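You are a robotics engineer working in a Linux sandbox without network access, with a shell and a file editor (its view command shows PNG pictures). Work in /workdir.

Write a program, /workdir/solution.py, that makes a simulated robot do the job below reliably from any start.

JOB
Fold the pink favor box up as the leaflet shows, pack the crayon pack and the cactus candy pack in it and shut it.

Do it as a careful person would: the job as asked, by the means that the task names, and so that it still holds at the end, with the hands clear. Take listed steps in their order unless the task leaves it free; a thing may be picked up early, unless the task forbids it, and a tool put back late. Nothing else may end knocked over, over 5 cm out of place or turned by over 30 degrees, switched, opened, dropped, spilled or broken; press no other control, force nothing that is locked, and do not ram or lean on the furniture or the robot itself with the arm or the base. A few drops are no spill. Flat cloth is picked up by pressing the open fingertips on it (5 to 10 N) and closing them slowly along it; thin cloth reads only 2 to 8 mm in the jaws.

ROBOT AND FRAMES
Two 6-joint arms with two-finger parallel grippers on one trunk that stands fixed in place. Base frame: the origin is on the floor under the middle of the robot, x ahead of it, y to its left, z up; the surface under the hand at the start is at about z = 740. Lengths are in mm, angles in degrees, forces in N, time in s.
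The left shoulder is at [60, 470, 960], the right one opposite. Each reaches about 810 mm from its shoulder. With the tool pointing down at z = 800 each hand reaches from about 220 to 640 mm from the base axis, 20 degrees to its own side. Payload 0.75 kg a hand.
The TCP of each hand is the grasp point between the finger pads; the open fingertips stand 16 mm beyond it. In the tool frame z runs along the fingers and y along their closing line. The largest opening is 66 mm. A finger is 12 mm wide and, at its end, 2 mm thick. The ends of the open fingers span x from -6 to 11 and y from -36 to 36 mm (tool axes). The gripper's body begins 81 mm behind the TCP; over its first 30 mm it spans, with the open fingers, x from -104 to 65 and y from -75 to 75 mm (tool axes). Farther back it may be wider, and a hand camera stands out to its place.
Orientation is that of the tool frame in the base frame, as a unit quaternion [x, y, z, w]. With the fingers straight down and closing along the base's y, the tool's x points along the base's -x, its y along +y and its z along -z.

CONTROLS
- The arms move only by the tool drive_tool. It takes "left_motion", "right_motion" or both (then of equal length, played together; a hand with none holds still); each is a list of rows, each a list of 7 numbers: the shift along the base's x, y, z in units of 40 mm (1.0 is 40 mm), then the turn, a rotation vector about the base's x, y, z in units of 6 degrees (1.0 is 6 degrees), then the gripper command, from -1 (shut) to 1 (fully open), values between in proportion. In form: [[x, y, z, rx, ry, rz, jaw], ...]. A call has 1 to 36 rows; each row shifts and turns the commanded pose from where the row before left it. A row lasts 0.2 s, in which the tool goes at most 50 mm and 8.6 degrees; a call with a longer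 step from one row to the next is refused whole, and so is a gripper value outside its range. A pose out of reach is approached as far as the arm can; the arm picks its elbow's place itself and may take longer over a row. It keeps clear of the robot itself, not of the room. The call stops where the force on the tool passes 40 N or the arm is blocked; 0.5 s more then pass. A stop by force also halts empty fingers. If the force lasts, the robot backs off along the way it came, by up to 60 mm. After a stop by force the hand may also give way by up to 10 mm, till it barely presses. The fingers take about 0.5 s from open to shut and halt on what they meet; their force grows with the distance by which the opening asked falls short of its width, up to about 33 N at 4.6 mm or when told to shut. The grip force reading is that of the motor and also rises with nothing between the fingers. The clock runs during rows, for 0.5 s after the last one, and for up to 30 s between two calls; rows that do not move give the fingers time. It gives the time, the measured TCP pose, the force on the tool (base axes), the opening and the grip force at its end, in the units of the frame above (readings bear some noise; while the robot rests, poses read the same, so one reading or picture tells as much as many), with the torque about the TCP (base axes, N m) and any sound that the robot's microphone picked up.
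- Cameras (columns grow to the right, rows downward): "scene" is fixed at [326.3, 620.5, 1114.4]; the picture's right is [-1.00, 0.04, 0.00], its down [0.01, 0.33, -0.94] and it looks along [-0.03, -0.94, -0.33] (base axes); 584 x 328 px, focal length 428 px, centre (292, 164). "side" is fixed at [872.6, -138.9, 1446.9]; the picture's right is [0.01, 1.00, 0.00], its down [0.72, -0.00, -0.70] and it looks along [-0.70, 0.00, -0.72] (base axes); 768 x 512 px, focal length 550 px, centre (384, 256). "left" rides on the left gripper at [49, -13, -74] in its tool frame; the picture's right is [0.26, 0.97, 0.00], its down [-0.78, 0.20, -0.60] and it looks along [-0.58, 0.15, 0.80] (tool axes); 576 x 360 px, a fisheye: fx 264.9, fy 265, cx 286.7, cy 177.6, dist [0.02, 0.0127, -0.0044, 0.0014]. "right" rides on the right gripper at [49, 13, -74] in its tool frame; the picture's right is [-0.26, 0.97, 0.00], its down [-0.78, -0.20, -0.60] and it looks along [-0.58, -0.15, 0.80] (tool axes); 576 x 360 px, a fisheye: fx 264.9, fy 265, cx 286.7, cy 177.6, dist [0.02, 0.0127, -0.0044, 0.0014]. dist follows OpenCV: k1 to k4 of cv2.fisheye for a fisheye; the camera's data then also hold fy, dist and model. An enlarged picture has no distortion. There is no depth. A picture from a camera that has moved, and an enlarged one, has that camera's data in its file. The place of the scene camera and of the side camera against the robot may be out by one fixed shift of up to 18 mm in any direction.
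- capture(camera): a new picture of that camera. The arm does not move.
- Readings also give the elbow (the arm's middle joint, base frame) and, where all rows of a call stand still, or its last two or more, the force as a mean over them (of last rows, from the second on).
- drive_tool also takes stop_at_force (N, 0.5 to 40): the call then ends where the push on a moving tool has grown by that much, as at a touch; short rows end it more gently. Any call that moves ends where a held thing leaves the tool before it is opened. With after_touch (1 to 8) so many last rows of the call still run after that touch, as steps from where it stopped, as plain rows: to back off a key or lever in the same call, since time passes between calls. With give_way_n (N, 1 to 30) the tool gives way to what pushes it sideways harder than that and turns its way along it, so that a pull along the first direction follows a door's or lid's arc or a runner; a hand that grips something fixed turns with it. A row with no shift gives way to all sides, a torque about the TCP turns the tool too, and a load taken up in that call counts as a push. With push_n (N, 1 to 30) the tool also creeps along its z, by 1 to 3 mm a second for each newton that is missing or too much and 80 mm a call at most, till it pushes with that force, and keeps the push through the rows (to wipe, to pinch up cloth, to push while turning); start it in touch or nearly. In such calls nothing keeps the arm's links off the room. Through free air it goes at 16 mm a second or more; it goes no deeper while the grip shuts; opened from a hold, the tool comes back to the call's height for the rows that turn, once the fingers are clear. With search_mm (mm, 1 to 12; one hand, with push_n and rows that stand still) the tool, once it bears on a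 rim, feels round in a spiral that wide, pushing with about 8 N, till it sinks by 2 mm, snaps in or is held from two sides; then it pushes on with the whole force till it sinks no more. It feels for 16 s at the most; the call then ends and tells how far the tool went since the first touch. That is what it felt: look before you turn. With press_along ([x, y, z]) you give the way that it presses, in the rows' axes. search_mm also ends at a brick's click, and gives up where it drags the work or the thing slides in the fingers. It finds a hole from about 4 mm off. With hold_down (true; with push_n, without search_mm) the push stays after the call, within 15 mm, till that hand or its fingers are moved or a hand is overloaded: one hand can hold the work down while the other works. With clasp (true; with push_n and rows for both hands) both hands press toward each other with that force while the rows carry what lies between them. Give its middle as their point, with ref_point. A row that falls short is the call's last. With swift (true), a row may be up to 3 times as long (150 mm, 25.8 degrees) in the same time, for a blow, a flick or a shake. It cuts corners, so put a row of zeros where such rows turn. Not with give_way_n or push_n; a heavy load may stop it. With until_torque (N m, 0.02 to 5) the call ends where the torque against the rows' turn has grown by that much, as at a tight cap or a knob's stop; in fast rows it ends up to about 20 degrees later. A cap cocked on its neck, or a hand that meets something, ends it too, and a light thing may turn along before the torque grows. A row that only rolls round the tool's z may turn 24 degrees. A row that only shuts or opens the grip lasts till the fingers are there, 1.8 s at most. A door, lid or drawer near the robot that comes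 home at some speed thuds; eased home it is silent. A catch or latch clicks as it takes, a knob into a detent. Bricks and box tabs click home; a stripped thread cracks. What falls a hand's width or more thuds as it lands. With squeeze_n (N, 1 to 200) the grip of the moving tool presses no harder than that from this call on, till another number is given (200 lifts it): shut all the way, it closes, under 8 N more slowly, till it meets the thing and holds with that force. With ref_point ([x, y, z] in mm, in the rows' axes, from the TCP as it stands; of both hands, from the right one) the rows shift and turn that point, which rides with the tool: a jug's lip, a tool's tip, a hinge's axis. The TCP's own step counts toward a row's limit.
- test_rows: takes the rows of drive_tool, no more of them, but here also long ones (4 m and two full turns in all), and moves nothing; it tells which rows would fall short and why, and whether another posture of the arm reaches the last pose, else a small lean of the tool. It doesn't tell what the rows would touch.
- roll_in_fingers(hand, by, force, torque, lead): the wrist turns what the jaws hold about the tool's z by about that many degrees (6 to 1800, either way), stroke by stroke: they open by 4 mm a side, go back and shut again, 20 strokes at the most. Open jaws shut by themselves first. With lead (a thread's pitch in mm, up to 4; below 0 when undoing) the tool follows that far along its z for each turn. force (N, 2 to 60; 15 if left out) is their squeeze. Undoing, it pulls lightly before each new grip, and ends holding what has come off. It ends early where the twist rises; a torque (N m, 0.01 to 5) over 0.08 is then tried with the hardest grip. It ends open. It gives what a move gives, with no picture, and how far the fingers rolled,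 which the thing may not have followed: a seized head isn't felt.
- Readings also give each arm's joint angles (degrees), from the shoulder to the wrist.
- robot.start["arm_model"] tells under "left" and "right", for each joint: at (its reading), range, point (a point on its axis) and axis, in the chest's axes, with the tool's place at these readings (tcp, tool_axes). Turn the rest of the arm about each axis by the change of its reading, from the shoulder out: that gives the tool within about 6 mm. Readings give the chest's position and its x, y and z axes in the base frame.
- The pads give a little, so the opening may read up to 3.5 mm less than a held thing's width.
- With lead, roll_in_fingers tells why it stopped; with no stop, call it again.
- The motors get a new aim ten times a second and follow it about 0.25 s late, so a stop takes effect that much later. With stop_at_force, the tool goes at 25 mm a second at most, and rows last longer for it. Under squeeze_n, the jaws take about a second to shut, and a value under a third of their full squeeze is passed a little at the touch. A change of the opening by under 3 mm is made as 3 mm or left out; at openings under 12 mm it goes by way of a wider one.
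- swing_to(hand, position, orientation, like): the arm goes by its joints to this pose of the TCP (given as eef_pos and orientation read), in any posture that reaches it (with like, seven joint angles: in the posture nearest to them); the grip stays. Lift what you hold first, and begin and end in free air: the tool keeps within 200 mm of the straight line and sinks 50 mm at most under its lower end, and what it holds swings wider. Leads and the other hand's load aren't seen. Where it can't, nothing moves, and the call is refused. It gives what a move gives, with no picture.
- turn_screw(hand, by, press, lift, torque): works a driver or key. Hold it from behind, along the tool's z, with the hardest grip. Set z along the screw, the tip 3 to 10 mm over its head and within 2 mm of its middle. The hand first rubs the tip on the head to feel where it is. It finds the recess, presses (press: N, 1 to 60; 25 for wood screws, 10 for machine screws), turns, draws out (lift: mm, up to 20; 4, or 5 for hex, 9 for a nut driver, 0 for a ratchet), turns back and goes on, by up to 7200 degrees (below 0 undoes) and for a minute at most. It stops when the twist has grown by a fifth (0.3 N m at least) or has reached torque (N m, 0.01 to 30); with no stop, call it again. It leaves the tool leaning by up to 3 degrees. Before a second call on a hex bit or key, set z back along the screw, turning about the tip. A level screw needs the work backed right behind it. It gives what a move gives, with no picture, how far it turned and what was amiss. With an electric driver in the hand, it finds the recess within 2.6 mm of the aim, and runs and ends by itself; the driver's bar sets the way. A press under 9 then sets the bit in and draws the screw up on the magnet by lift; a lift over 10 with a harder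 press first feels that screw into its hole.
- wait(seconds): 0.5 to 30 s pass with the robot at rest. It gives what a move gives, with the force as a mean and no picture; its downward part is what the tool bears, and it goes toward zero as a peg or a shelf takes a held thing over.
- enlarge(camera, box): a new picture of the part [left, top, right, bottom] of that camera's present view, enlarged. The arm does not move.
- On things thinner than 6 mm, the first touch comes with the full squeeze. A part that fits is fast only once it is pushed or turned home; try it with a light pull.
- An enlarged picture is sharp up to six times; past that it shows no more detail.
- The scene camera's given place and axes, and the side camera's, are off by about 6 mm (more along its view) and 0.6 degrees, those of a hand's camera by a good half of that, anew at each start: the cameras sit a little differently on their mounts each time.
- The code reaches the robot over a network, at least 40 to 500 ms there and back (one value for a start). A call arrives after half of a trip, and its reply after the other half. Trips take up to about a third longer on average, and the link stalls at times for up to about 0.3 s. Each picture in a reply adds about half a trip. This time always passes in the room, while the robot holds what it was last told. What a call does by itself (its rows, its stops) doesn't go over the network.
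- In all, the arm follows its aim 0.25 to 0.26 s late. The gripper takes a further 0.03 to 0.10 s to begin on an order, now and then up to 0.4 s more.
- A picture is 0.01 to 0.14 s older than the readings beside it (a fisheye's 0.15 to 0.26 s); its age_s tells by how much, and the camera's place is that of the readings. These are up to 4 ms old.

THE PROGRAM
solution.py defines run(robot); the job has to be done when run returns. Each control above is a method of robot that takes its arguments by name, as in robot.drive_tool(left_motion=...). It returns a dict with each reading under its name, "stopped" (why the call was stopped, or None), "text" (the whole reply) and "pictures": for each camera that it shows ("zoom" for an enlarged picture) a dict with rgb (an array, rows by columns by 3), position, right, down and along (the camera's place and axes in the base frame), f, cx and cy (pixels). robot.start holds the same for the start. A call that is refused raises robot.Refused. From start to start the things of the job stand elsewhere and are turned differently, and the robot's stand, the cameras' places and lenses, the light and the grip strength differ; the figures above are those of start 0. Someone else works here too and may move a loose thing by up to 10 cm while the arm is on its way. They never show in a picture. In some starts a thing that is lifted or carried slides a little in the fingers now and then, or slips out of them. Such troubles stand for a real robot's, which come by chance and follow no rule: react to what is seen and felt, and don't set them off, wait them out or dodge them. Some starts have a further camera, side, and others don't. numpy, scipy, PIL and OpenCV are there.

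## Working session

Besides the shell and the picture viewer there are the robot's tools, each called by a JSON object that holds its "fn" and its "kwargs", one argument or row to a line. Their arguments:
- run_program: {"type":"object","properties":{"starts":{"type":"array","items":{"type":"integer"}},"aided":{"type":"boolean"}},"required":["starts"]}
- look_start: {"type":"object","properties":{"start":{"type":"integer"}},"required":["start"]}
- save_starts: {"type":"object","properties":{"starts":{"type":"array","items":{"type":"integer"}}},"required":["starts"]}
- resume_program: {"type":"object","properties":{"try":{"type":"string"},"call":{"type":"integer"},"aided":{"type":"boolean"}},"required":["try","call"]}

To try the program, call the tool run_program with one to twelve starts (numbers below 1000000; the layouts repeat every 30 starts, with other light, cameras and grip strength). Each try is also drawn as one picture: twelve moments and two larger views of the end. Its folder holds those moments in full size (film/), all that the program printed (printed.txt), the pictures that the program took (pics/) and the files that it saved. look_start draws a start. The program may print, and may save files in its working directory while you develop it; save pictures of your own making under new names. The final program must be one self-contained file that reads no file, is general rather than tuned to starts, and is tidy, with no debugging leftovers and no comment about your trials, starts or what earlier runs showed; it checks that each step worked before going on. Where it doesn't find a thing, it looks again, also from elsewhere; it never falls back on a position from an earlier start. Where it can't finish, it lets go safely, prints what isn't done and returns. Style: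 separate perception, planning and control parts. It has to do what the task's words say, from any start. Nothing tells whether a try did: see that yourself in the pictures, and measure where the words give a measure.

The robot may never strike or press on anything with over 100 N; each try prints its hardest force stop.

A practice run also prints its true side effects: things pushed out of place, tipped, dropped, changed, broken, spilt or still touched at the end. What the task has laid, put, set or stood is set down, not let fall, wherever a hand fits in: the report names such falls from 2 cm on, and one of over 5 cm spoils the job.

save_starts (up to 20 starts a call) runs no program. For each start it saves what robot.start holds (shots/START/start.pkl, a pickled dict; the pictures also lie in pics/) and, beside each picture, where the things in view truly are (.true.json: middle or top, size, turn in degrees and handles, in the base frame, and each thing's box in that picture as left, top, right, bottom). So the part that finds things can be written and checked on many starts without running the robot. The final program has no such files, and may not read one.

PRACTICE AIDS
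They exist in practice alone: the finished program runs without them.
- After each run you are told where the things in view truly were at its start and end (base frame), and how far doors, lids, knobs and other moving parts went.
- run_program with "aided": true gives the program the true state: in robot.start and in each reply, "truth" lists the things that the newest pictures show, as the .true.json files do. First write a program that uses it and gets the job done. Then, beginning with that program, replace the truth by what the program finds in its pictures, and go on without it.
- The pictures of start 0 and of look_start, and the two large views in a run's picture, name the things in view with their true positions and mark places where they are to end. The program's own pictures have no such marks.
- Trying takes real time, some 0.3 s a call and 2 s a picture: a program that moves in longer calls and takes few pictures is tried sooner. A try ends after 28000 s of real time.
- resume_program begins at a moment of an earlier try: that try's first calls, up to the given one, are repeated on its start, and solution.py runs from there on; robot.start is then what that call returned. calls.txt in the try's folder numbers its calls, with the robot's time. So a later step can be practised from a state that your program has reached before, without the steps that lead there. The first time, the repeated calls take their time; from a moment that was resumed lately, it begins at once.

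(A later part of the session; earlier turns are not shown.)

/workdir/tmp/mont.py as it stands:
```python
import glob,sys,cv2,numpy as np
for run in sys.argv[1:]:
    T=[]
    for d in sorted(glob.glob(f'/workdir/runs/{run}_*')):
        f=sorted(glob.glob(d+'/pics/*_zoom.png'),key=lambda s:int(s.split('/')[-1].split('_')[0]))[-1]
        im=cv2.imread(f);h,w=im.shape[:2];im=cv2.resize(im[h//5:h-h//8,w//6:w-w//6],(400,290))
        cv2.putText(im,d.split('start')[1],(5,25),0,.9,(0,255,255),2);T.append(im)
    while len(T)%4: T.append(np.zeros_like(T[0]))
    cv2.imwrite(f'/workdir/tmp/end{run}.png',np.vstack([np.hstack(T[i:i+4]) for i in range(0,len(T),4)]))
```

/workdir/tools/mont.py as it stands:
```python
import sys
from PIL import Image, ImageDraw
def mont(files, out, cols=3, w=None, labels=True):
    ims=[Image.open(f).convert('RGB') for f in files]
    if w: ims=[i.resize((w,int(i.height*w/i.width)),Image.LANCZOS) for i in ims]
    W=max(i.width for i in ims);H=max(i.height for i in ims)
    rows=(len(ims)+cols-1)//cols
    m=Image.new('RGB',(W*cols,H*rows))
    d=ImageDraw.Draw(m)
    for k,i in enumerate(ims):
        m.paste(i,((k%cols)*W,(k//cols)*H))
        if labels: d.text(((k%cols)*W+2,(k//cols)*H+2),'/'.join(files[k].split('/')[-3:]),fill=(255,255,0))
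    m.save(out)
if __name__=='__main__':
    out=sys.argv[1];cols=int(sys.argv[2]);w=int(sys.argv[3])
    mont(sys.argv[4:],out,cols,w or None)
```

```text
truly, parts that move: pink favor box right inner wall turns from 90 (shut) to 0 (open) degrees: 0 at the start, 0 to 111.5 on the way, 85.7 at the end; pink favor box right wall top turns from 90 (shut) to 0 (open) degrees: 0 at the start, 0 to 98.2 on the way, 93.5 at the end; pink favor box right back ear turns from 90 (shut) to 0 (open) degrees: 0 at the start, 0 to 172 on the way, 89.5 at the end; pink favor box right outer wall turns from 90 (shut) to 0 (open) degrees: -0 at the start, -0 to 90.7 on the way, 89.5 at the end; pink favor box right lid wing turns from 90 (shut) to 0 (open) degrees: 0 at the start, 0 to 172 on the way, 103.3 at the end; pink favor box left wall top turns from 90 (shut) to 0 (open) degrees: 0 at the start, 0 to 97.8 on the way, 91.5 at the end; pink favor box left inner wall turns from 90 (shut) to 0 (open) degrees: 0 at the start, 0 to 110.7 on the way, 87.8 at the end; pink favor box left outer wall turns from 90 (shut) to 0 (open) degrees: -0 at the start, -0 to 90.5 on the way, 89.5 at the end

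start 1213: the program ran to its end; ended at 756 s after 420 calls; force stops 0; side effects: none; picture: runs/084_start1213/film.png
truly, at the start (base frame, mm): pink favor box middle [367.0, -9.0, 741.0], turned -90.0 degrees; crayon pack middle [596.0, 360.0, 749.0], turned -68.0 degrees; pink favor box inside top [371.0, -9.0, 743.0], turned -90.0 degrees; cactus candy pack middle [293.0, -302.0, 750.0], turned -113.0 degrees; pink favor box right inner wall middle [368.0, -186.0, 741.0], turned to 0.0 degrees (shut 90.0, open 0.0); pink favor box right wall top middle [368.0, -156.0, 741.0], turned to 0.0 degrees (shut 90.0, open 0.0); pink favor box right outer wall middle [368.0, -125.0, 741.0], turned to -0.0 degrees (shut 90.0, open 0.0); pink favor box right back ear middle [451.0, -118.0, 741.0], turned to 0.0 degrees (shut 90.0, open 0.0); pink favor box right front ear middle [285.0, -119.0, 741.0], turned to -0.0 degrees (shut 90.0, open 0.0); pink favor box left inner wall middle [366.0, 169.0, 741.0], turned to 0.0 degrees (shut 90.0, open 0.0); pink favor box left wall top middle [367.0, 138.0, 741.0], turned to 0.0 degrees (shut 90.0, open 0.0); pink favor box right lid wing middle [535.0, -105.0, 741.0], turned to 0.0 degrees (shut 90.0, open 0.0); pink favor box left back ear middle [449.0, 102.0, 741.0], turned to 0.0 degrees (shut 90.0, open 0.0); pink favor box left outer wall middle [367.0, 107.0, 741.0], turned to -0.0 degrees (shut 90.0, open 0.0); pink favor box back wall middle [452.0, -8.0, 741.0], turned to -0.0 degrees (shut 90.0, open 0.0); pink favor box front wall middle [284.0, -9.0, 741.0], turned to 0.0 degrees (shut 90.0, open 0.0)
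truly, at the end (base frame, mm): pink favor box middle [379.0, -14.0, 741.0], turned -88.0 degrees; crayon pack middle [376.0, 18.0, 752.0], turned -178.0 degrees; pink favor box inside top [383.0, -14.0, 743.0], turned -88.0 degrees; cactus candy pack middle [381.0, -43.0, 753.0], turned -178.0 degrees; pink favor box right wall top middle [383.0, -99.0, 796.0], turned to 93.6 degrees (shut 90.0, open 0.0); pink favor box left wall top middle [376.0, 71.0, 796.0], turned to 92.2 degrees (shut 90.0, open 0.0); pink favor box right outer wall middle [383.0, -103.0, 769.0], turned to 89.5 degrees (shut 90.0, open 0.0); pink favor box left outer wall middle [376.0, 74.0, 769.0], turned to 89.5 degrees (shut 90.0, open 0.0); pink favor box right front ear middle [351.0, -101.0, 768.0], turned to 89.5 degrees (shut 90.0, open 0.0); pink favor box right inner wall middle [383.0, -96.0, 769.0], turned to 85.6 degrees (shut 90.0, open 0.0); pink favor box left inner wall middle [376.0, 67.0, 769.0], turned to 87.1 degrees (shut 90.0, open 0.0); pink favor box left front ear middle [344.0, 69.0, 768.0], turned to 89.5 degrees (shut 90.0, open 0.0); pink favor box left back ear middle [407.0, 72.0, 767.0], turned to 89.5 degrees (shut 90.0, open 0.0); pink favor box right lid wing middle [382.0, -87.0, 775.0], turned to 103.3 degrees (shut 90.0, open 0.0); pink favor box left lid wing middle [376.0, 58.0, 775.0], turned to 103.3 degrees (shut 90.0, open 0.0); pink favor box right back ear middle [414.0, -98.0, 767.0], turned to 89.5 degrees (shut 90.0, open 0.0)
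truly, parts that move: pink favor box right inner wall turns from 90 (shut) to 0 (open) degrees: 0 at the start, 0 to 110.4 on the way, 85.6 at the end; pink favor box right wall top turns from 90 (shut) to 0 (open) degrees: 0 at the start, 0 to 98.6 on the way, 93.6 at the end; pink favor box right outer wall turns from 90 (shut) to 0 (open) degrees: -0 at the start, -0 to 90.8 on the way, 89.5 at the end; pink favor box right back ear turns from 90 (shut) to 0 (open) degrees: 0 at the start, 0 to 172 on the way, 89.5 at the end; pink favor box right front ear turns from 90 (shut) to 0 (open) degrees: -0 at the start, -27.9 to 172 on the way, 89.5 at the end; pink favor box left inner wall turns from 90 (shut) to 0 (open) degrees: 0 at the start, 0 to 109.9 on the way, 87.1 at the end; pink favor box left wall top turns from 90 (shut) to 0 (open) degrees: 0 at the start, 0 to 98.2 on the way, 92.2 at the end; pink favor box right lid wing turns from 90 (shut) to 0 (open) degrees: 0 at the start, 0 to 172 on the way, 103.3 at the end

start 1215: the program ran to its end; ended at 837 s after 400 calls; force stops 0; side effects: none; picture: runs/084_start1215/film.png
truly, at the start (base frame, mm): pink favor box middle [387.0, 31.0, 741.0], turned -64.0 degrees; crayon pack middle [362.0, 348.0, 749.0], turned 52.0 degrees; pink favor box inside top [391.0, 33.0, 743.0], turned -64.0 degrees; cactus candy pack middle [468.0, -226.0, 750.0], turned 151.0 degrees; pink favor box right front ear middle [360.0, -104.0, 741.0], turned to -0.0 degrees (shut 90.0, open 0.0); pink favor box front wall middle [312.0, -5.0, 741.0], turned to 0.0 degrees (shut 90.0, open 0.0); pink favor box right outer wall middle [437.0, -74.0, 741.0], turned to -0.0 degrees (shut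 90.0, open 0.0); pink favor box right wall top middle [451.0, -102.0, 741.0], turned to 0.0 degrees (shut 90.0, open 0.0); pink favor box right inner wall middle [464.0, -129.0, 741.0], turned to 0.0 degrees (shut 90.0, open 0.0); pink favor box right back ear middle [509.0, -32.0, 741.0], turned to 0.0 degrees (shut 90.0, open 0.0); pink favor box back wall middle [463.0, 67.0, 741.0], turned to -0.0 degrees (shut 90.0, open 0.0); pink favor box left wall top middle [324.0, 163.0, 741.0], turned to 0.0 degrees (shut 90.0, open 0.0); pink favor box left inner wall middle [311.0, 191.0, 741.0], turned to 0.0 degrees (shut 90.0, open 0.0); pink favor box left front ear middle [265.0, 94.0, 741.0], turned to -0.0 degrees (shut 90.0, open 0.0); pink favor box left outer wall middle [337.0, 135.0, 741.0], turned to -0.0 degrees (shut 90.0, open 0.0); pink favor box left back ear middle [414.0, 165.0, 741.0], turned to 0.0 degrees (shut 90.0, open 0.0)
truly, at the end (base frame, mm): pink favor box middle [373.0, -3.0, 741.0], turned -85.0 degrees; crayon pack middle [368.0, 28.0, 752.0], turned 4.0 degrees; pink favor box inside top [377.0, -2.0, 743.0], turned -85.0 degrees; cactus candy pack middle [378.0, -36.0, 753.0], turned -175.0 degrees; pink favor box left wall top middle [365.0, 82.0, 796.0], turned to 92.0 degrees (shut 90.0, open 0.0); pink favor box right wall top middle [381.0, -88.0, 796.0], turned to 93.5 degrees (shut 90.0, open 0.0); pink favor box left outer wall middle [364.0, 85.0, 769.0], turned to 89.5 degrees (shut 90.0, open 0.0); pink favor box right outer wall middle [381.0, -91.0, 769.0], turned to 89.5 degrees (shut 90.0, open 0.0); pink favor box right front ear middle [349.0, -91.0, 768.0], turned to 89.5 degrees (shut 90.0, open 0.0); pink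 favor box left inner wall middle [365.0, 78.0, 769.0], turned to 87.3 degrees (shut 90.0, open 0.0); pink favor box left back ear middle [396.0, 85.0, 767.0], turned to 89.5 degrees (shut 90.0, open 0.0); pink favor box right inner wall middle [380.0, -84.0, 769.0], turned to 85.7 degrees (shut 90.0, open 0.0); pink favor box left front ear middle [333.0, 79.0, 768.0], turned to 89.5 degrees (shut 90.0, open 0.0); pink favor box left lid wing middle [366.0, 69.0, 775.0], turned to 103.3 degrees (shut 90.0, open 0.0); pink favor box right lid wing middle [380.0, -75.0, 775.0], turned to 103.3 degrees (shut 90.0, open 0.0); pink favor box right back ear middle [412.0, -85.0, 767.0], turned to 89.5 degrees (shut 90.0, open 0.0)
truly, parts that move: pink favor box right front ear turns from 90 (shut) to 0 (open) degrees: -0 at the start, -27.9 to 172 on the way, 89.5 at the end; pink favor box front wall turns from 90 (shut) to 0 (open) degrees: 0 at the start, 0 to 146.7 on the way, 89.3 at the end; pink favor box right outer wall turns from 90 (shut) to 0 (open) degrees: -0 at the start, -0 to 90.8 on the way, 89.5 at the end; pink favor box right wall top turns from 90 (shut) to 0 (open) degrees: 0 at the start, 0 to 98.6 on the way, 93.5 at the end; pink favor box right inner wall turns from 90 (shut) to 0 (open) degrees: 0 at the start, 0 to 111.1 on the way, 85.7 at the end; pink favor box right back ear turns from 90 (shut) to 0 (open) degrees: 0 at the start, 0 to 172 on the way, 89.5 at the end; pink favor box back wall turns from 90 (shut) to 0 (open) degrees: -0 at the start, -0 to 93.2 on the way, 91.4 at the end; pink favor box left wall top turns from 90 (shut) to 0 (open) degrees: 0 at the start, 0 to 98.1 on the way, 92 at the end

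start 1216: the program ran to its end; ended at 693 s after 384 calls; force stops 0; side effects: none; picture: runs/084_start1216/film.png
truly, at the start (base frame, mm): pink favor box middle [329.0, 38.0, 741.0], turned -72.0 degrees; crayon pack middle [374.0, 352.0, 749.0], turned 144.0 degrees; pink favor box inside top [333.0, 39.0, 743.0], turned -72.0 degrees; cactus candy pack middle [377.0, -245.0, 750.0], turned 93.0 degrees; pink favor box left lid wing middle [458.0, 183.0, 741.0], turned to 0.0 degrees (shut 90.0, open 0.0); pink favor box left back ear middle [373.0, 168.0, 741.0], turned to 0.0 degrees (shut 90.0, open 0.0); pink favor box left inner wall middle [273.0, 206.0, 741.0], turned to 0.0 degrees (shut 90.0, open 0.0); pink favor box left wall top middle [283.0, 177.0, 741.0], turned to 0.0 degrees (shut 90.0, open 0.0); pink favor box left outer wall middle [293.0, 148.0, 741.0], turned to -0.0 degrees (shut 90.0, open 0.0); pink favor box lid middle [487.0, 91.0, 741.0], turned to -0.0 degrees (shut 90.0, open 0.0); pink favor box tuck flap middle [562.0, 116.0, 741.0], turned to -0.0 degrees (shut 90.0, open 0.0); pink favor box back wall middle [409.0, 64.0, 741.0], turned to -0.0 degrees (shut 90.0, open 0.0); pink favor box right front ear middle [286.0, -92.0, 741.0], turned to -0.0 degrees (shut 90.0, open 0.0); pink favor box right outer wall middle [366.0, -72.0, 741.0], turned to -0.0 degrees (shut 90.0, open 0.0); pink favor box right wall top middle [376.0, -102.0, 741.0], turned to 0.0 degrees (shut 90.0, open 0.0); pink favor box front wall middle [250.0, 11.0, 741.0], turned to 0.0 degrees (shut 90.0, open 0.0)
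truly, at the end (base frame, mm): pink favor box middle [367.0, -3.0, 741.0], turned -90.0 degrees; crayon pack middle [370.0, 29.0, 752.0], turned 179.0 degrees; pink favor box inside top [371.0, -3.0, 743.0], turned -90.0 degrees; cactus candy pack middle [369.0, -35.0, 753.0], turned 179.0 degrees; pink favor box right wall top middle [368.0, -88.0, 796.0], turned to 92.7 degrees (shut 90.0, open 0.0); pink favor box left wall top middle [367.0, 82.0, 796.0], turned to 92.4 degrees (shut 90.0, open 0.0); pink favor box right outer wall middle [368.0, -92.0, 769.0], turned to 89.5 degrees (shut 90.0, open 0.0); pink favor box left outer wall middle [367.0, 85.0, 769.0], turned to 89.5 degrees (shut 90.0, open 0.0); pink favor box right front ear middle [336.0, -88.0, 768.0], turned to 89.5 degrees (shut 90.0, open 0.0); pink favor box left front ear middle [335.0, 82.0, 768.0], turned to 89.5 degrees (shut 90.0, open 0.0); pink favor box right inner wall middle [368.0, -84.0, 769.0], turned to 86.6 degrees (shut 90.0, open 0.0); pink favor box left inner wall middle [367.0, 78.0, 769.0], turned to 86.9 degrees (shut 90.0, open 0.0); pink favor box right lid wing middle [368.0, -75.0, 775.0], turned to 103.3 degrees (shut 90.0, open 0.0); pink favor box left lid wing middle [367.0, 69.0, 775.0], turned to 103.3 degrees (shut 90.0, open 0.0); pink favor box left back ear middle [398.0, 82.0, 767.0], turned to 89.5 degrees (shut 90.0, open 0.0); pink favor box right back ear middle [399.0, -88.0, 767.0], turned to 89.5 degrees (shut 90.0, open 0.0)
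truly, parts that move: pink favor box left lid wing turns from 90 (shut) to 0 (open) degrees: 0 at the start, 0 to 172 on the way, 103.3 at the end; pink favor box left back ear turns from 90 (shut) to 0 (open) degrees: 0 at the start, 0 to 172 on the way, 89.5 at the end; pink favor box left inner wall turns from 90 (shut) to 0 (open) degrees: 0 at the start, 0 to 109.5 on the way, 86.9 at the end; pink favor box left wall top turns from 90 (shut) to 0 (open) degrees: 0 at the start, 0 to 98 on the way, 92.4 at the end; pink favor box left outer wall turns from 90 (shut) to 0 (open) degrees: -0 at the start, -0 to 90.5 on the way, 89.5 at the end; pink favor box lid turns from 90 (shut) to 0 (open) degrees: -0 at the start, -2.5 to 91.2 on the way, 91.2 at the end; pink favor box tuck flap turns from 90 (shut) to 0 (open) degrees: -0 at the start, -0 to 116.4 on the way, 88.3 at the end; pink favor box back wall turns from 90 (shut) to 0 (open) degrees: -0 at the start, -0 to 95.1 on the way, 91.2 at the end

start 1218: the program ran to its end; ended at 685 s after 390 calls; force stops 0; side effects: none; picture: runs/084_start1218/film.png
truly, at the start (base frame, mm): pink favor box middle [353.0, -13.0, 741.0], turned -83.0 degrees; crayon pack middle [387.0, 340.0, 749.0], turned -47.0 degrees; pink favor box inside top [357.0, -13.0, 743.0], turned -83.0 degrees; cactus candy pack middle [365.0, -291.0, 750.0], turned -142.0 degrees; pink favor box left outer wall middle [338.0, 102.0, 741.0], turned to -0.0 degrees (shut 90.0, open 0.0); pink favor box left wall top middle [334.0, 132.0, 741.0], turned to 0.0 degrees (shut 90.0, open 0.0); pink favor box left inner wall middle [330.0, 163.0, 741.0], turned to 0.0 degrees (shut 90.0, open 0.0); pink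 favor box left front ear middle [257.0, 85.0, 741.0], turned to -0.0 degrees (shut 90.0, open 0.0); pink favor box left back ear middle [421.0, 106.0, 741.0], turned to 0.0 degrees (shut 90.0, open 0.0); pink favor box front wall middle [270.0, -24.0, 741.0], turned to 0.0 degrees (shut 90.0, open 0.0); pink favor box back wall middle [437.0, -2.0, 741.0], turned to -0.0 degrees (shut 90.0, open 0.0); pink favor box left lid wing middle [507.0, 105.0, 741.0], turned to 0.0 degrees (shut 90.0, open 0.0); pink favor box right front ear middle [286.0, -133.0, 741.0], turned to -0.0 degrees (shut 90.0, open 0.0); pink favor box lid middle [519.0, 9.0, 741.0], turned to -0.0 degrees (shut 90.0, open 0.0); pink favor box right outer wall middle [369.0, -128.0, 741.0], turned to -0.0 degrees (shut 90.0, open 0.0); pink favor box right wall top middle [373.0, -159.0, 741.0], turned to 0.0 degrees (shut 90.0, open 0.0)
truly, at the end (base frame, mm): pink favor box middle [383.0, -3.0, 741.0], turned -88.0 degrees; crayon pack middle [379.0, 32.0, 752.0], turned 1.0 degrees; pink favor box inside top [387.0, -3.0, 743.0], turned -88.0 degrees; cactus candy pack middle [385.0, -31.0, 753.0], turned -178.0 degrees; pink favor box right wall top middle [387.0, -88.0, 796.0], turned to 93.4 degrees (shut 90.0, open 0.0); pink favor box left wall top middle [380.0, 82.0, 796.0], turned to 91.5 degrees (shut 90.0, open 0.0); pink favor box right outer wall middle [387.0, -91.0, 769.0], turned to 89.5 degrees (shut 90.0, open 0.0); pink favor box left outer wall middle [380.0, 86.0, 769.0], turned to 89.5 degrees (shut 90.0, open 0.0); pink favor box right front ear middle [355.0, -89.0, 768.0], turned to 89.5 degrees (shut 90.0, open 0.0); pink favor box right inner wall middle [387.0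, -84.0, 769.0], turned to 85.9 degrees (shut 90.0, open 0.0); pink favor box left inner wall middle [380.0, 78.0, 769.0], turned to 87.8 degrees (shut 90.0, open 0.0); pink favor box left front ear middle [348.0, 81.0, 768.0], turned to 89.5 degrees (shut 90.0, open 0.0); pink favor box right lid wing middle [386.0, -75.0, 775.0], turned to 103.3 degrees (shut 90.0, open 0.0); pink favor box left back ear middle [411.0, 83.0, 767.0], turned to 89.5 degrees (shut 90.0, open 0.0); pink favor box left lid wing middle [381.0, 69.0, 775.0], turned to 103.3 degrees (shut 90.0, open 0.0); pink favor box right back ear middle [418.0, -87.0, 767.0], turned to 89.5 degrees (shut 90.0, open 0.0)
truly, parts that move: pink favor box left outer wall turns from 90 (shut) to 0 (open) degrees: -0 at the start, -0 to 90.5 on the way, 89.5 at the end; pink favor box left wall top turns from 90 (shut) to 0 (open) degrees: 0 at the start, 0 to 98.2 on the way, 91.5 at the end; pink favor box left inner wall turns from 90 (shut) to 0 (open) degrees: 0 at the start, 0 to 109.7 on the way, 87.8 at the end; pink favor box left front ear turns from 90 (shut) to 0 (open) degrees: -0 at the start, -36.2 to 172 on the way, 89.5 at the end; pink favor box left back ear turns from 90 (shut) to 0 (open) degrees: 0 at the start, 0 to 172 on the way, 89.5 at the end; pink favor box front wall turns from 90 (shut) to 0 (open) degrees: 0 at the start, 0 to 148.8 on the way, 89.2 at the end; pink favor box back wall turns from 90 (shut) to 0 (open) degrees: -0 at the start, -0 to 95.3 on the way, 91.3 at the end; pink favor box left lid wing turns from 90 (shut) to 0 (open) degrees: 0 at the start, 0 to 172 on the way, 103.3 at the end
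```

```bash
cd /workdir && wc -c runs/084_*/printed.txt; cat runs/084_*/printed.txt; python3 tmp/mont.py 084
```

```text
0 runs/084_start1200/printed.txt
0 runs/084_start1201/printed.txt
0 runs/084_start1203/printed.txt
0 runs/084_start1204/printed.txt
0 runs/084_start1207/printed.txt
0 runs/084_start1208/printed.txt
0 runs/084_start1209/printed.txt
0 runs/084_start1212/printed.txt
0 runs/084_start1213/printed.txt
0 runs/084_start1215/printed.txt
0 runs/084_start1216/printed.txt
0 runs/084_start1218/printed.txt
0 total
```

View /workdir/tmp/end084.png

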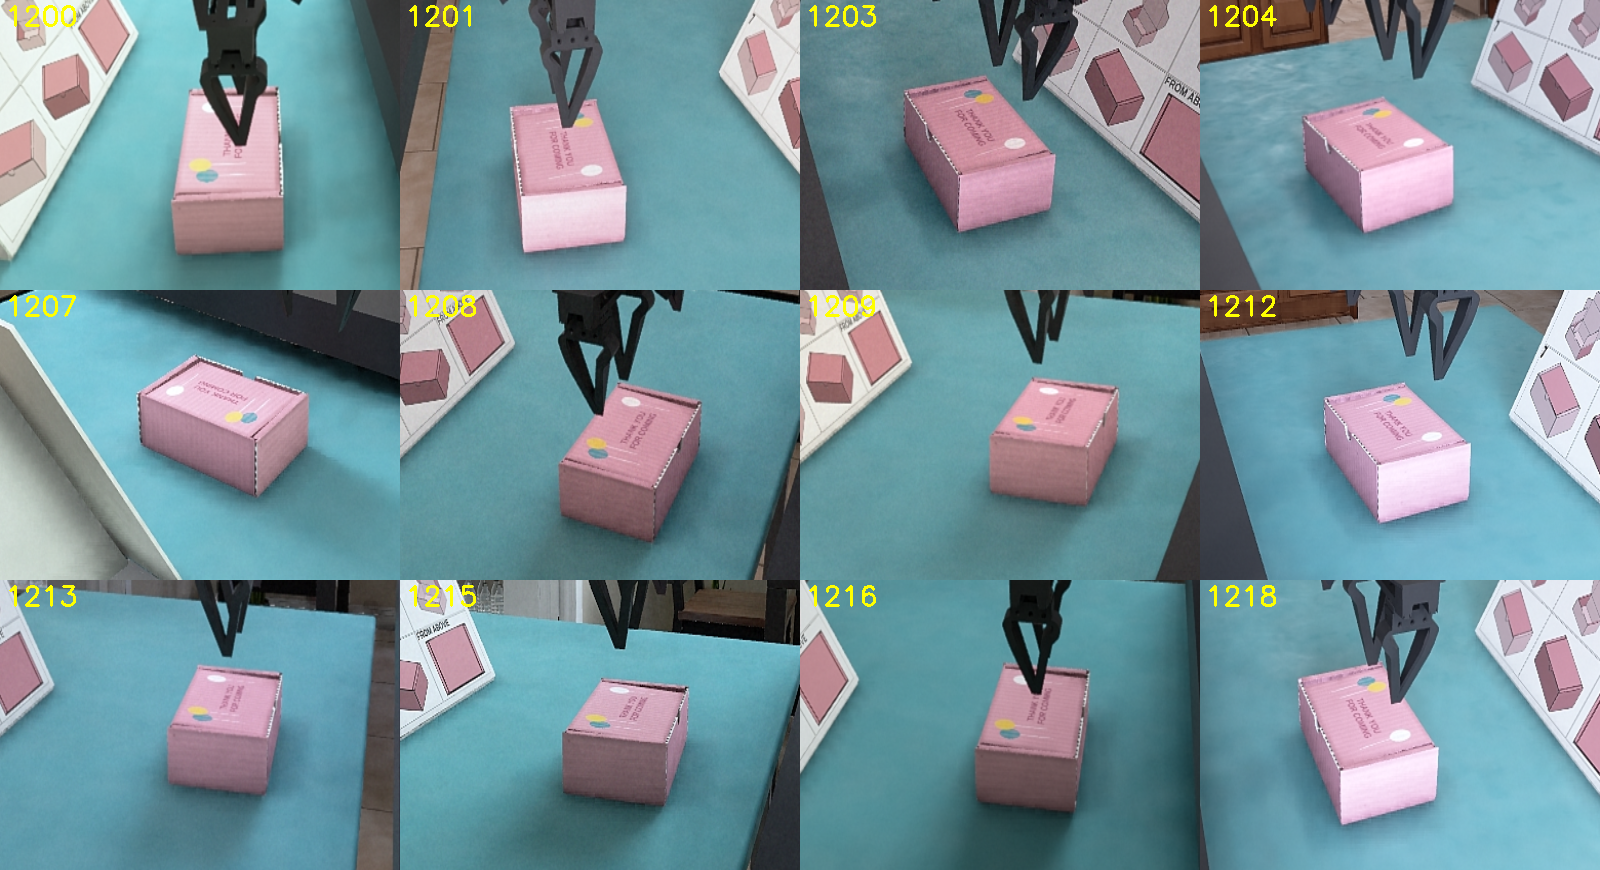

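{"fn": "run_program", "kwargs": {
  "starts": [1219,1221,1222,1225,1226,1227]
}}

```text
start 1219: the program ran to its end; ended at 698 s after 385 calls; force stops 0; side effects: none; picture: runs/085_start1219/film.png
truly, at the start (base frame, mm): pink favor box middle [346.0, -62.0, 741.0], turned -110.0 degrees; crayon pack middle [344.0, 274.0, 749.0], turned 87.0 degrees; pink favor box inside top [349.0, -63.0, 743.0], turned -110.0 degrees; cactus candy pack middle [588.0, -273.0, 750.0], turned 172.0 degrees; pink favor box right back ear middle [385.0, -193.0, 741.0], turned to 0.0 degrees (shut 90.0, open 0.0); pink favor box left front ear middle [307.0, 70.0, 741.0], turned to -0.0 degrees (shut 90.0, open 0.0); pink favor box right wall top middle [294.0, -199.0, 741.0], turned to 0.0 degrees (shut 90.0, open 0.0); pink favor box right inner wall middle [284.0, -228.0, 741.0], turned to 0.0 degrees (shut 90.0, open 0.0); pink favor box right outer wall middle [305.0, -170.0, 741.0], turned to -0.0 degrees (shut 90.0, open 0.0); pink favor box right lid wing middle [469.0, -211.0, 741.0], turned to 0.0 degrees (shut 90.0, open 0.0); pink favor box left outer wall middle [386.0, 47.0, 741.0], turned to -0.0 degrees (shut 90.0, open 0.0); pink favor box front wall middle [267.0, -32.0, 741.0], turned to 0.0 degrees (shut 90.0, open 0.0); pink favor box left wall top middle [397.0, 76.0, 741.0], turned to 0.0 degrees (shut 90.0, open 0.0); pink favor box left inner wall middle [408.0, 104.0, 741.0], turned to 0.0 degrees (shut 90.0, open 0.0); pink favor box back wall middle [425.0, -91.0, 741.0], turned to -0.0 degrees (shut 90.0, open 0.0); pink favor box right front ear middle [230.0, -136.0, 741.0], turned to -0.0 degrees (shut 90.0, open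 0.0)
truly, at the end (base frame, mm): pink favor box middle [382.0, 0.0, 741.0], turned -89.0 degrees; crayon pack middle [384.0, 32.0, 752.0], turned 0.0 degrees; pink favor box inside top [386.0, 0.0, 743.0], turned -89.0 degrees; cactus candy pack middle [385.0, -31.0, 753.0], turned -179.0 degrees; pink favor box left wall top middle [380.0, 85.0, 797.0], turned to 83.4 degrees (shut 90.0, open 0.0); pink favor box right wall top middle [384.0, -85.0, 796.0], turned to 93.2 degrees (shut 90.0, open 0.0); pink favor box left outer wall middle [380.0, 89.0, 769.0], turned to 89.5 degrees (shut 90.0, open 0.0); pink favor box right outer wall middle [384.0, -88.0, 769.0], turned to 89.5 degrees (shut 90.0, open 0.0); pink favor box right front ear middle [352.0, -86.0, 768.0], turned to 89.5 degrees (shut 90.0, open 0.0); pink favor box left inner wall middle [380.0, 82.0, 770.0], turned to 95.8 degrees (shut 90.0, open 0.0); pink favor box left front ear middle [348.0, 85.0, 768.0], turned to 89.5 degrees (shut 90.0, open 0.0); pink favor box right inner wall middle [384.0, -81.0, 769.0], turned to 86.1 degrees (shut 90.0, open 0.0); pink favor box left back ear middle [411.0, 86.0, 767.0], turned to 89.5 degrees (shut 90.0, open 0.0); pink favor box left lid wing middle [380.0, 73.0, 775.0], turned to 103.3 degrees (shut 90.0, open 0.0); pink favor box right lid wing middle [384.0, -72.0, 775.0], turned to 103.3 degrees (shut 90.0, open 0.0); pink favor box right back ear middle [415.0, -84.0, 767.0], turned to 89.5 degrees (shut 90.0, open 0.0)
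truly, parts that move: pink favor box right back ear turns from 90 (shut) to 0 (open) degrees: 0 at the start, 0 to 172 on the way, 89.5 at the end; pink favor box left front ear turns from 90 (shut) to 0 (open) degrees: -0 at the start, -29.6 to 172 on the way, 89.5 at the end; pink favor box right wall top turns from 90 (shut) to 0 (open) degrees: 0 at the start, 0 to 98.4 on the way, 93.2 at the end; pink favor box right inner wall turns from 90 (shut) to 0 (open) degrees: 0 at the start, 0 to 109.4 on the way, 86.1 at the end; pink favor box right outer wall turns from 90 (shut) to 0 (open) degrees: -0 at the start, -0 to 90.7 on the way, 89.5 at the end; pink favor box right lid wing turns from 90 (shut) to 0 (open) degrees: 0 at the start, 0 to 172 on the way, 103.3 at the end; pink favor box left outer wall turns from 90 (shut) to 0 (open) degrees: -0 at the start, -0 to 90.5 on the way, 89.5 at the end; pink favor box front wall turns from 90 (shut) to 0 (open) degrees: 0 at the start, 0 to 147.3 on the way, 89.2 at the end

start 1221: the program ran to its end; ended at 653 s after 409 calls; force stops 0; side effects: none; picture: runs/085_start1221/film.png
truly, at the start (base frame, mm): pink favor box middle [290.0, 96.0, 741.0], turned -89.0 degrees; crayon pack middle [328.0, 374.0, 749.0], turned -52.0 degrees; pink favor box inside top [294.0, 97.0, 743.0], turned -89.0 degrees; cactus candy pack middle [318.0, -186.0, 750.0], turned 4.0 degrees; pink favor box right back ear middle [374.0, -12.0, 741.0], turned to 0.0 degrees (shut 90.0, open 0.0); pink favor box right outer wall middle [292.0, -20.0, 741.0], turned to -0.0 degrees (shut 90.0, open 0.0); pink favor box right wall top middle [292.0, -50.0, 741.0], turned to 0.0 degrees (shut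 90.0, open 0.0); pink favor box right inner wall middle [293.0, -81.0, 741.0], turned to 0.0 degrees (shut 90.0, open 0.0); pink favor box right lid wing middle [459.0, 2.0, 741.0], turned to 0.0 degrees (shut 90.0, open 0.0); pink favor box back wall middle [374.0, 98.0, 741.0], turned to -0.0 degrees (shut 90.0, open 0.0); pink favor box left back ear middle [370.0, 208.0, 741.0], turned to 0.0 degrees (shut 90.0, open 0.0); pink favor box left lid wing middle [455.0, 196.0, 741.0], turned to 0.0 degrees (shut 90.0, open 0.0); pink favor box left inner wall middle [286.0, 274.0, 741.0], turned to 0.0 degrees (shut 90.0, open 0.0); pink favor box right front ear middle [209.0, -15.0, 741.0], turned to -0.0 degrees (shut 90.0, open 0.0); pink favor box left wall top middle [287.0, 243.0, 741.0], turned to 0.0 degrees (shut 90.0, open 0.0); pink favor box lid middle [456.0, 99.0, 741.0], turned to -0.0 degrees (shut 90.0, open 0.0)
truly, at the end (base frame, mm): pink favor box middle [384.0, 0.0, 741.0], turned -87.0 degrees; crayon pack middle [384.0, 35.0, 752.0], turned -179.0 degrees; pink favor box inside top [388.0, 0.0, 743.0], turned -87.0 degrees; cactus candy pack middle [392.0, -28.0, 753.0], turned 2.0 degrees; pink favor box left wall top middle [379.0, 85.0, 796.0], turned to 91.8 degrees (shut 90.0, open 0.0); pink favor box right wall top middle [388.0, -85.0, 796.0], turned to 93.6 degrees (shut 90.0, open 0.0); pink favor box left outer wall middle [379.0, 88.0, 769.0], turned to 89.5 degrees (shut 90.0, open 0.0); pink favor box right outer wall middle [388.0, -88.0, 769.0], turned to 89.5 degrees (shut 90.0, open 0.0); pink favor box right front ear middle [356.0, -87.0, 768.0], turned to 89.5 degrees (shut 90.0, open 0.0); pink favor box left inner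 wall middle [379.0, 81.0, 769.0], turned to 87.4 degrees (shut 90.0, open 0.0); pink favor box left front ear middle [347.0, 83.0, 768.0], turned to 89.5 degrees (shut 90.0, open 0.0); pink favor box left back ear middle [410.0, 87.0, 767.0], turned to 89.5 degrees (shut 90.0, open 0.0); pink favor box right inner wall middle [388.0, -81.0, 769.0], turned to 85.7 degrees (shut 90.0, open 0.0); pink favor box left lid wing middle [380.0, 72.0, 775.0], turned to 103.3 degrees (shut 90.0, open 0.0); pink favor box right lid wing middle [388.0, -72.0, 775.0], turned to 103.3 degrees (shut 90.0, open 0.0); pink favor box lid middle [384.0, 0.0, 794.0], turned to 91.2 degrees (shut 90.0, open 0.0)
truly, parts that move: pink favor box right back ear turns from 90 (shut) to 0 (open) degrees: 0 at the start, 0 to 172 on the way, 89.5 at the end; pink favor box right outer wall turns from 90 (shut) to 0 (open) degrees: -0 at the start, -0 to 90.6 on the way, 89.5 at the end; pink favor box right wall top turns from 90 (shut) to 0 (open) degrees: 0 at the start, 0 to 98.2 on the way, 93.6 at the end; pink favor box right inner wall turns from 90 (shut) to 0 (open) degrees: 0 at the start, 0 to 110.1 on the way, 85.7 at the end; pink favor box right lid wing turns from 90 (shut) to 0 (open) degrees: 0 at the start, 0 to 172 on the way, 103.3 at the end; pink favor box back wall turns from 90 (shut) to 0 (open) degrees: -0 at the start, -0 to 93.6 on the way, 91.3 at the end; pink favor box left back ear turns from 90 (shut) to 0 (open) degrees: 0 at the start, 0 to 172 on the way, 89.5 at the end; pink favor box left lid wing turns from 90 (shut) to 0 (open) degrees: 0 at the start, 0 to 172 on the way, 103.3 at the end

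start 1222: the program ran to its end; ended at 681 s after 387 calls; force stops 0; side effects: none; picture: runs/085_start1222/film.png
truly, at the start (base frame, mm): pink favor box middle [363.0, -16.0, 741.0], turned -85.0 degrees; crayon pack middle [312.0, 242.0, 749.0], turned -10.0 degrees; pink favor box inside top [367.0, -16.0, 743.0], turned -85.0 degrees; cactus candy pack middle [339.0, -511.0, 750.0], turned -4.0 degrees; pink favor box left outer wall middle [352.0, 99.0, 741.0], turned to -0.0 degrees (shut 90.0, open 0.0); pink favor box left wall top middle [349.0, 130.0, 741.0], turned to 0.0 degrees (shut 90.0, open 0.0); pink favor box left front ear middle [270.0, 85.0, 741.0], turned to -0.0 degrees (shut 90.0, open 0.0); pink favor box left inner wall middle [346.0, 160.0, 741.0], turned to 0.0 degrees (shut 90.0, open 0.0); pink favor box left back ear middle [435.0, 100.0, 741.0], turned to 0.0 degrees (shut 90.0, open 0.0); pink favor box front wall middle [279.0, -24.0, 741.0], turned to 0.0 degrees (shut 90.0, open 0.0); pink favor box back wall middle [446.0, -9.0, 741.0], turned to -0.0 degrees (shut 90.0, open 0.0); pink favor box right inner wall middle [379.0, -193.0, 741.0], turned to 0.0 degrees (shut 90.0, open 0.0); pink favor box right wall top middle [376.0, -163.0, 741.0], turned to 0.0 degrees (shut 90.0, open 0.0); pink favor box left lid wing middle [521.0, 96.0, 741.0], turned to 0.0 degrees (shut 90.0, open 0.0); pink favor box right outer wall middle [373.0, -132.0, 741.0], turned to -0.0 degrees (shut 90.0, open 0.0); pink favor box lid middle [528.0, -1.0, 741.0], turned to -0.0 degrees (shut 90.0, open 0.0)
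truly, at the end (base frame, mm): pink favor box middle [378.0, -1.0, 741.0], turned -89.0 degrees; crayon pack middle [377.0, 35.0, 752.0], turned 1.0 degrees; pink favor box inside top [382.0, -1.0, 743.0], turned -89.0 degrees; cactus candy pack middle [379.0, -32.0, 753.0], turned -179.0 degrees; pink favor box right wall top middle [380.0, -87.0, 796.0], turned to 93.6 degrees (shut 90.0, open 0.0); pink favor box left wall top middle [376.0, 84.0, 796.0], turned to 92.1 degrees (shut 90.0, open 0.0); pink favor box right outer wall middle [380.0, -90.0, 769.0], turned to 89.5 degrees (shut 90.0, open 0.0); pink favor box left outer wall middle [376.0, 87.0, 769.0], turned to 89.5 degrees (shut 90.0, open 0.0); pink favor box right front ear middle [348.0, -87.0, 768.0], turned to 89.5 degrees (shut 90.0, open 0.0); pink favor box right inner wall middle [380.0, -83.0, 769.0], turned to 85.7 degrees (shut 90.0, open 0.0); pink favor box left front ear middle [344.0, 83.0, 768.0], turned to 89.5 degrees (shut 90.0, open 0.0); pink favor box left inner wall middle [376.0, 80.0, 769.0], turned to 87.2 degrees (shut 90.0, open 0.0); pink favor box right lid wing middle [380.0, -74.0, 775.0], turned to 103.3 degrees (shut 90.0, open 0.0); pink favor box right back ear middle [411.0, -86.0, 767.0], turned to 89.5 degrees (shut 90.0, open 0.0); pink favor box left back ear middle [407.0, 84.0, 767.0], turned to 89.5 degrees (shut 90.0, open 0.0); pink favor box left lid wing middle [376.0, 71.0, 775.0], turned to 103.3 degrees (shut 90.0, open 0.0)
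truly, parts that move: pink favor box left outer wall turns from 90 (shut) to 0 (open) degrees: -0 at the start, -0 to 90.5 on the way, 89.5 at the end; pink favor box left wall top turns from 90 (shut) to 0 (open) degrees: 0 at the start, 0 to 98.1 on the way, 92.1 at the end; pink favor box left front ear turns from 90 (shut) to 0 (open) degrees: -0 at the start, -26.1 to 172 on the way, 89.5 at the end; pink favor box left inner wall turns from 90 (shut) to 0 (open) degrees: 0 at the start, 0 to 110 on the way, 87.2 at the end; pink favor box left back ear turns from 90 (shut) to 0 (open) degrees: 0 at the start, 0 to 172 on the way, 89.5 at the end; pink favor box front wall turns from 90 (shut) to 0 (open) degrees: 0 at the start, 0 to 145.7 on the way, 89.2 at the end; pink favor box back wall turns from 90 (shut) to 0 (open) degrees: -0 at the start, -0 to 95 on the way, 91.3 at the end; pink favor box right inner wall turns from 90 (shut) to 0 (open) degrees: 0 at the start, 0 to 108 on the way, 85.7 at the end

start 1225: the program ran to its end; ended at 616 s after 388 calls; force stops 0; side effects: none; picture: runs/085_start1225/film.png
truly, at the start (base frame, mm): pink favor box middle [362.0, -108.0, 741.0], turned -120.0 degrees; crayon pack middle [373.0, 194.0, 749.0], turned -150.0 degrees; pink favor box inside top [366.0, -110.0, 743.0], turned -120.0 degrees; cactus candy pack middle [315.0, -571.0, 750.0], turned -165.0 degrees; pink favor box left front ear middle [346.0, 29.0, 741.0], turned to -0.0 degrees (shut 90.0, open 0.0); pink favor box left outer wall middle [421.0, -8.0, 741.0], turned to -0.0 degrees (shut 90.0, open 0.0); pink favor box left wall top middle [437.0, 19.0, 741.0], turned to 0.0 degrees (shut 90.0,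 open 0.0); pink favor box left inner wall middle [452.0, 45.0, 741.0], turned to 0.0 degrees (shut 90.0, open 0.0); pink favor box front wall middle [290.0, -65.0, 741.0], turned to 0.0 degrees (shut 90.0, open 0.0); pink favor box left back ear middle [489.0, -55.0, 741.0], turned to 0.0 degrees (shut 90.0, open 0.0); pink favor box back wall middle [435.0, -150.0, 741.0], turned to -0.0 degrees (shut 90.0, open 0.0); pink favor box right lid wing middle [458.0, -276.0, 741.0], turned to 0.0 degrees (shut 90.0, open 0.0); pink favor box right front ear middle [235.0, -160.0, 741.0], turned to -0.0 degrees (shut 90.0, open 0.0); pink favor box right back ear middle [378.0, -244.0, 741.0], turned to 0.0 degrees (shut 90.0, open 0.0); pink favor box right outer wall middle [304.0, -208.0, 741.0], turned to -0.0 degrees (shut 90.0, open 0.0); pink favor box left lid wing middle [556.0, -109.0, 741.0], turned to 0.0 degrees (shut 90.0, open 0.0)
truly, at the end (base frame, mm): pink favor box middle [376.0, 1.0, 741.0], turned -88.0 degrees; crayon pack middle [373.0, 32.0, 752.0], turned -179.0 degrees; pink favor box inside top [380.0, 1.0, 743.0], turned -88.0 degrees; cactus candy pack middle [374.0, -29.0, 753.0], turned 2.0 degrees; pink favor box left wall top middle [373.0, 86.0, 797.0], turned to 90.0 degrees (shut 90.0, open 0.0); pink favor box right wall top middle [378.0, -85.0, 796.0], turned to 93.6 degrees (shut 90.0, open 0.0); pink favor box right outer wall middle [378.0, -88.0, 769.0], turned to 89.5 degrees (shut 90.0, open 0.0); pink favor box left outer wall middle [373.0, 89.0, 769.0], turned to 89.5 degrees (shut 90.0, open 0.0); pink favor box right front ear middle [346.0, -85.0, 768.0], turned to 89.5 degrees (shut 90.0, open 0.0); pink favor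 box left inner wall middle [373.0, 82.0, 769.0], turned to 89.3 degrees (shut 90.0, open 0.0); pink favor box left front ear middle [341.0, 85.0, 768.0], turned to 89.5 degrees (shut 90.0, open 0.0); pink favor box right inner wall middle [378.0, -81.0, 769.0], turned to 85.7 degrees (shut 90.0, open 0.0); pink favor box left back ear middle [404.0, 86.0, 767.0], turned to 89.5 degrees (shut 90.0, open 0.0); pink favor box right lid wing middle [378.0, -72.0, 775.0], turned to 103.3 degrees (shut 90.0, open 0.0); pink favor box left lid wing middle [374.0, 73.0, 775.0], turned to 103.3 degrees (shut 90.0, open 0.0); pink favor box right back ear middle [409.0, -84.0, 767.0], turned to 89.5 degrees (shut 90.0, open 0.0)
truly, parts that move: pink favor box left front ear turns from 90 (shut) to 0 (open) degrees: -0 at the start, -19.5 to 172 on the way, 89.5 at the end; pink favor box left outer wall turns from 90 (shut) to 0 (open) degrees: -0 at the start, -0 to 90.5 on the way, 89.5 at the end; pink favor box left wall top turns from 90 (shut) to 0 (open) degrees: 0 at the start, 0 to 97.8 on the way, 90 at the end; pink favor box left inner wall turns from 90 (shut) to 0 (open) degrees: 0 at the start, 0 to 110.4 on the way, 89.3 at the end; pink favor box front wall turns from 90 (shut) to 0 (open) degrees: 0 at the start, 0 to 143.2 on the way, 89.2 at the end; pink favor box left back ear turns from 90 (shut) to 0 (open) degrees: 0 at the start, 0 to 172 on the way, 89.5 at the end; pink favor box back wall turns from 90 (shut) to 0 (open) degrees: -0 at the start, -0 to 94.1 on the way, 91.3 at the end; pink favor box right lid wing turns from 90 (shut) to 0 (open) degrees: 0 at the start, 0 to 172 on the way, 103.3 at the end

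start 1226: the program ran to its end; ended at 619 s after 383 calls; force stops 0; side effects: none; picture: runs/085_start1226/film.png
truly, at the start (base frame, mm): pink favor box middle [263.0, 7.0, 741.0], turned -83.0 degrees; crayon pack middle [359.0, 363.0, 749.0], turned -177.0 degrees; pink favor box inside top [267.0, 7.0, 743.0], turned -83.0 degrees; cactus candy pack middle [477.0, -243.0, 750.0], turned 74.0 degrees; pink favor box right back ear middle [358.0, -92.0, 741.0], turned to 0.0 degrees (shut 90.0, open 0.0); pink favor box right inner wall middle [284.0, -169.0, 741.0], turned to 0.0 degrees (shut 90.0, open 0.0); pink favor box right wall top middle [281.0, -139.0, 741.0], turned to 0.0 degrees (shut 90.0, open 0.0); pink favor box right lid wing middle [441.0, -70.0, 741.0], turned to 0.0 degrees (shut 90.0, open 0.0); pink favor box right outer wall middle [277.0, -108.0, 741.0], turned to -0.0 degrees (shut 90.0, open 0.0); pink favor box back wall middle [347.0, 17.0, 741.0], turned to -0.0 degrees (shut 90.0, open 0.0); pink favor box lid middle [428.0, 27.0, 741.0], turned to -0.0 degrees (shut 90.0, open 0.0); pink favor box right front ear middle [194.0, -112.0, 741.0], turned to -0.0 degrees (shut 90.0, open 0.0); pink favor box left back ear middle [332.0, 126.0, 741.0], turned to 0.0 degrees (shut 90.0, open 0.0); pink favor box left outer wall middle [249.0, 122.0, 741.0], turned to -0.0 degrees (shut 90.0, open 0.0); pink favor box left wall top middle [246.0, 153.0, 741.0], turned to 0.0 degrees (shut 90.0, open 0.0); pink favor box tuck flap middle [506.0, 36.0, 741.0], turned to -0.0 degrees (shut 90.0, open 0.0)
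truly, at the end (base frame, mm): pink favor box middle [376.0, -3.0, 741.0], turned -89.0 degrees; crayon pack middle [377.0, 30.0, 752.0], turned -179.0 degrees; pink favor box inside top [380.0, -3.0, 743.0], turned -89.0 degrees; cactus candy pack middle [379.0, -31.0, 753.0], turned 1.0 degrees; pink favor box right wall top middle [378.0, -88.0, 796.0], turned to 93.0 degrees (shut 90.0, open 0.0); pink favor box left wall top middle [374.0, 83.0, 796.0], turned to 91.7 degrees (shut 90.0, open 0.0); pink favor box right outer wall middle [378.0, -91.0, 769.0], turned to 89.5 degrees (shut 90.0, open 0.0); pink favor box left outer wall middle [374.0, 86.0, 769.0], turned to 89.5 degrees (shut 90.0, open 0.0); pink favor box right front ear middle [346.0, -88.0, 768.0], turned to 89.5 degrees (shut 90.0, open 0.0); pink favor box right inner wall middle [378.0, -84.0, 769.0], turned to 86.3 degrees (shut 90.0, open 0.0); pink favor box left front ear middle [342.0, 82.0, 768.0], turned to 89.5 degrees (shut 90.0, open 0.0); pink favor box left inner wall middle [374.0, 79.0, 769.0], turned to 87.5 degrees (shut 90.0, open 0.0); pink favor box right lid wing middle [377.0, -75.0, 775.0], turned to 103.3 degrees (shut 90.0, open 0.0); pink favor box left back ear middle [405.0, 83.0, 767.0], turned to 89.5 degrees (shut 90.0, open 0.0); pink favor box left lid wing middle [374.0, 70.0, 775.0], turned to 103.3 degrees (shut 90.0, open 0.0); pink favor box right back ear middle [409.0, -87.0, 767.0], turned to 89.5 degrees (shut 90.0, open 0.0)
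truly, parts that move: pink favor box right back ear turns from 90 (shut) to 0 (open) degrees: 0 at the start, 0 to 172 on the way, 89.5 at the end; pink favor box right inner wall turns from 90 (shut) to 0 (open) degrees: 0 at the start, -0.1 to 110.5 on the way, 86.3 at the end; pink favor box right wall top turns from 90 (shut) to 0 (open) degrees: 0 at the start, 0 to 98.6 on the way, 93 at the end; pink favor box right lid wing turns from 90 (shut) to 0 (open) degrees: 0 at the start, 0 to 172 on the way, 103.3 at the end; pink favor box right outer wall turns from 90 (shut) to 0 (open) degrees: -0 at the start, -0 to 90.8 on the way, 89.5 at the end; pink favor box back wall turns from 90 (shut) to 0 (open) degrees: -0 at the start, -0 to 93.8 on the way, 91.3 at the end; pink favor box lid turns from 90 (shut) to 0 (open) degrees: -0 at the start, -2.5 to 91.1 on the way, 91.1 at the end; pink favor box right front ear turns from 90 (shut) to 0 (open) degrees: -0 at the start, -35.2 to 172 on the way, 89.5 at the end

start 1227: the program ran to its end; ended at 670 s after 423 calls; force stops 0; side effects: none; picture: runs/085_start1227/film.png
truly, at the start (base frame, mm): pink favor box middle [317.0, -51.0, 741.0], turned -120.0 degrees; crayon pack middle [446.0, 158.0, 749.0], turned 172.0 degrees; pink favor box inside top [320.0, -53.0, 743.0], turned -120.0 degrees; cactus candy pack middle [336.0, -358.0, 750.0], turned 59.0 degrees; pink favor box right lid wing middle [413.0, -219.0, 741.0], turned to 0.0 degrees (shut 90.0, open 0.0); pink favor box left outer wall middle [375.0, 50.0, 741.0], turned to -0.0 degrees (shut 90.0, open 0.0); pink favor box left front ear middle [300.0, 85.0, 741.0], turned to -0.0 degrees (shut 90.0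, open 0.0); pink favor box left wall top middle [390.0, 76.0, 741.0], turned to 0.0 degrees (shut 90.0, open 0.0); pink favor box tuck flap middle [529.0, -174.0, 741.0], turned to -0.0 degrees (shut 90.0, open 0.0); pink favor box left inner wall middle [405.0, 103.0, 741.0], turned to 0.0 degrees (shut 90.0, open 0.0); pink favor box lid middle [461.0, -134.0, 741.0], turned to -0.0 degrees (shut 90.0, open 0.0); pink favor box right back ear middle [333.0, -187.0, 741.0], turned to 0.0 degrees (shut 90.0, open 0.0); pink favor box left back ear middle [443.0, 3.0, 741.0], turned to 0.0 degrees (shut 90.0, open 0.0); pink favor box front wall middle [244.0, -9.0, 741.0], turned to 0.0 degrees (shut 90.0, open 0.0); pink favor box back wall middle [389.0, -93.0, 741.0], turned to -0.0 degrees (shut 90.0, open 0.0); favor box leaflet middle [731.0, -169.0, 873.0], turned -90.0 degrees
truly, at the end (base frame, mm): pink favor box middle [370.0, -8.0, 741.0], turned -90.0 degrees; crayon pack middle [372.0, 25.0, 752.0], turned 180.0 degrees; pink favor box inside top [374.0, -8.0, 743.0], turned -90.0 degrees; cactus candy pack middle [369.0, -36.0, 753.0], turned 0.0 degrees; pink favor box right wall top middle [370.0, -94.0, 796.0], turned to 93.5 degrees (shut 90.0, open 0.0); pink favor box left wall top middle [371.0, 77.0, 796.0], turned to 91.7 degrees (shut 90.0, open 0.0); pink favor box right outer wall middle [370.0, -97.0, 769.0], turned to 89.5 degrees (shut 90.0, open 0.0); pink favor box left outer wall middle [371.0, 80.0, 769.0], turned to 89.5 degrees (shut 90.0, open 0.0); pink favor box right front ear middle [338.0, -93.0, 768.0], turned to 89.5 degrees (shut 90.0, open 0.0); pink favor box left front ear middle [339.0, 77.0, 768.0], turned to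 89.5 degrees (shut 90.0, open 0.0); pink favor box right inner wall middle [370.0, -90.0, 769.0], turned to 85.7 degrees (shut 90.0, open 0.0); pink favor box left inner wall middle [371.0, 73.0, 769.0], turned to 87.6 degrees (shut 90.0, open 0.0); pink favor box right lid wing middle [370.0, -81.0, 775.0], turned to 103.3 degrees (shut 90.0, open 0.0); pink favor box right back ear middle [401.0, -94.0, 767.0], turned to 89.5 degrees (shut 90.0, open 0.0); pink favor box left lid wing middle [371.0, 64.0, 775.0], turned to 103.3 degrees (shut 90.0, open 0.0); pink favor box left back ear middle [402.0, 77.0, 767.0], turned to 89.5 degrees (shut 90.0, open 0.0)
truly, parts that move: pink favor box right lid wing turns from 90 (shut) to 0 (open) degrees: 0 at the start, 0 to 172 on the way, 103.3 at the end; pink favor box left outer wall turns from 90 (shut) to 0 (open) degrees: -0 at the start, -0 to 90.5 on the way, 89.5 at the end; pink favor box left front ear turns from 90 (shut) to 0 (open) degrees: -0 at the start, -28.1 to 172 on the way, 89.5 at the end; pink favor box left wall top turns from 90 (shut) to 0 (open) degrees: 0 at the start, 0 to 98.1 on the way, 91.7 at the end; pink favor box tuck flap turns from 90 (shut) to 0 (open) degrees: -0 at the start, -0 to 116.5 on the way, 88.2 at the end; pink favor box left inner wall turns from 90 (shut) to 0 (open) degrees: 0 at the start, 0 to 108.1 on the way, 87.6 at the end; pink favor box lid turns from 90 (shut) to 0 (open) degrees: -0 at the start, -3 to 91.3 on the way, 91.3 at the end; pink favor box right back ear turns from 90 (shut) to 0 (open) degrees: 0 at the start, 0 to 172 on the way, 89.5 at the end
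```

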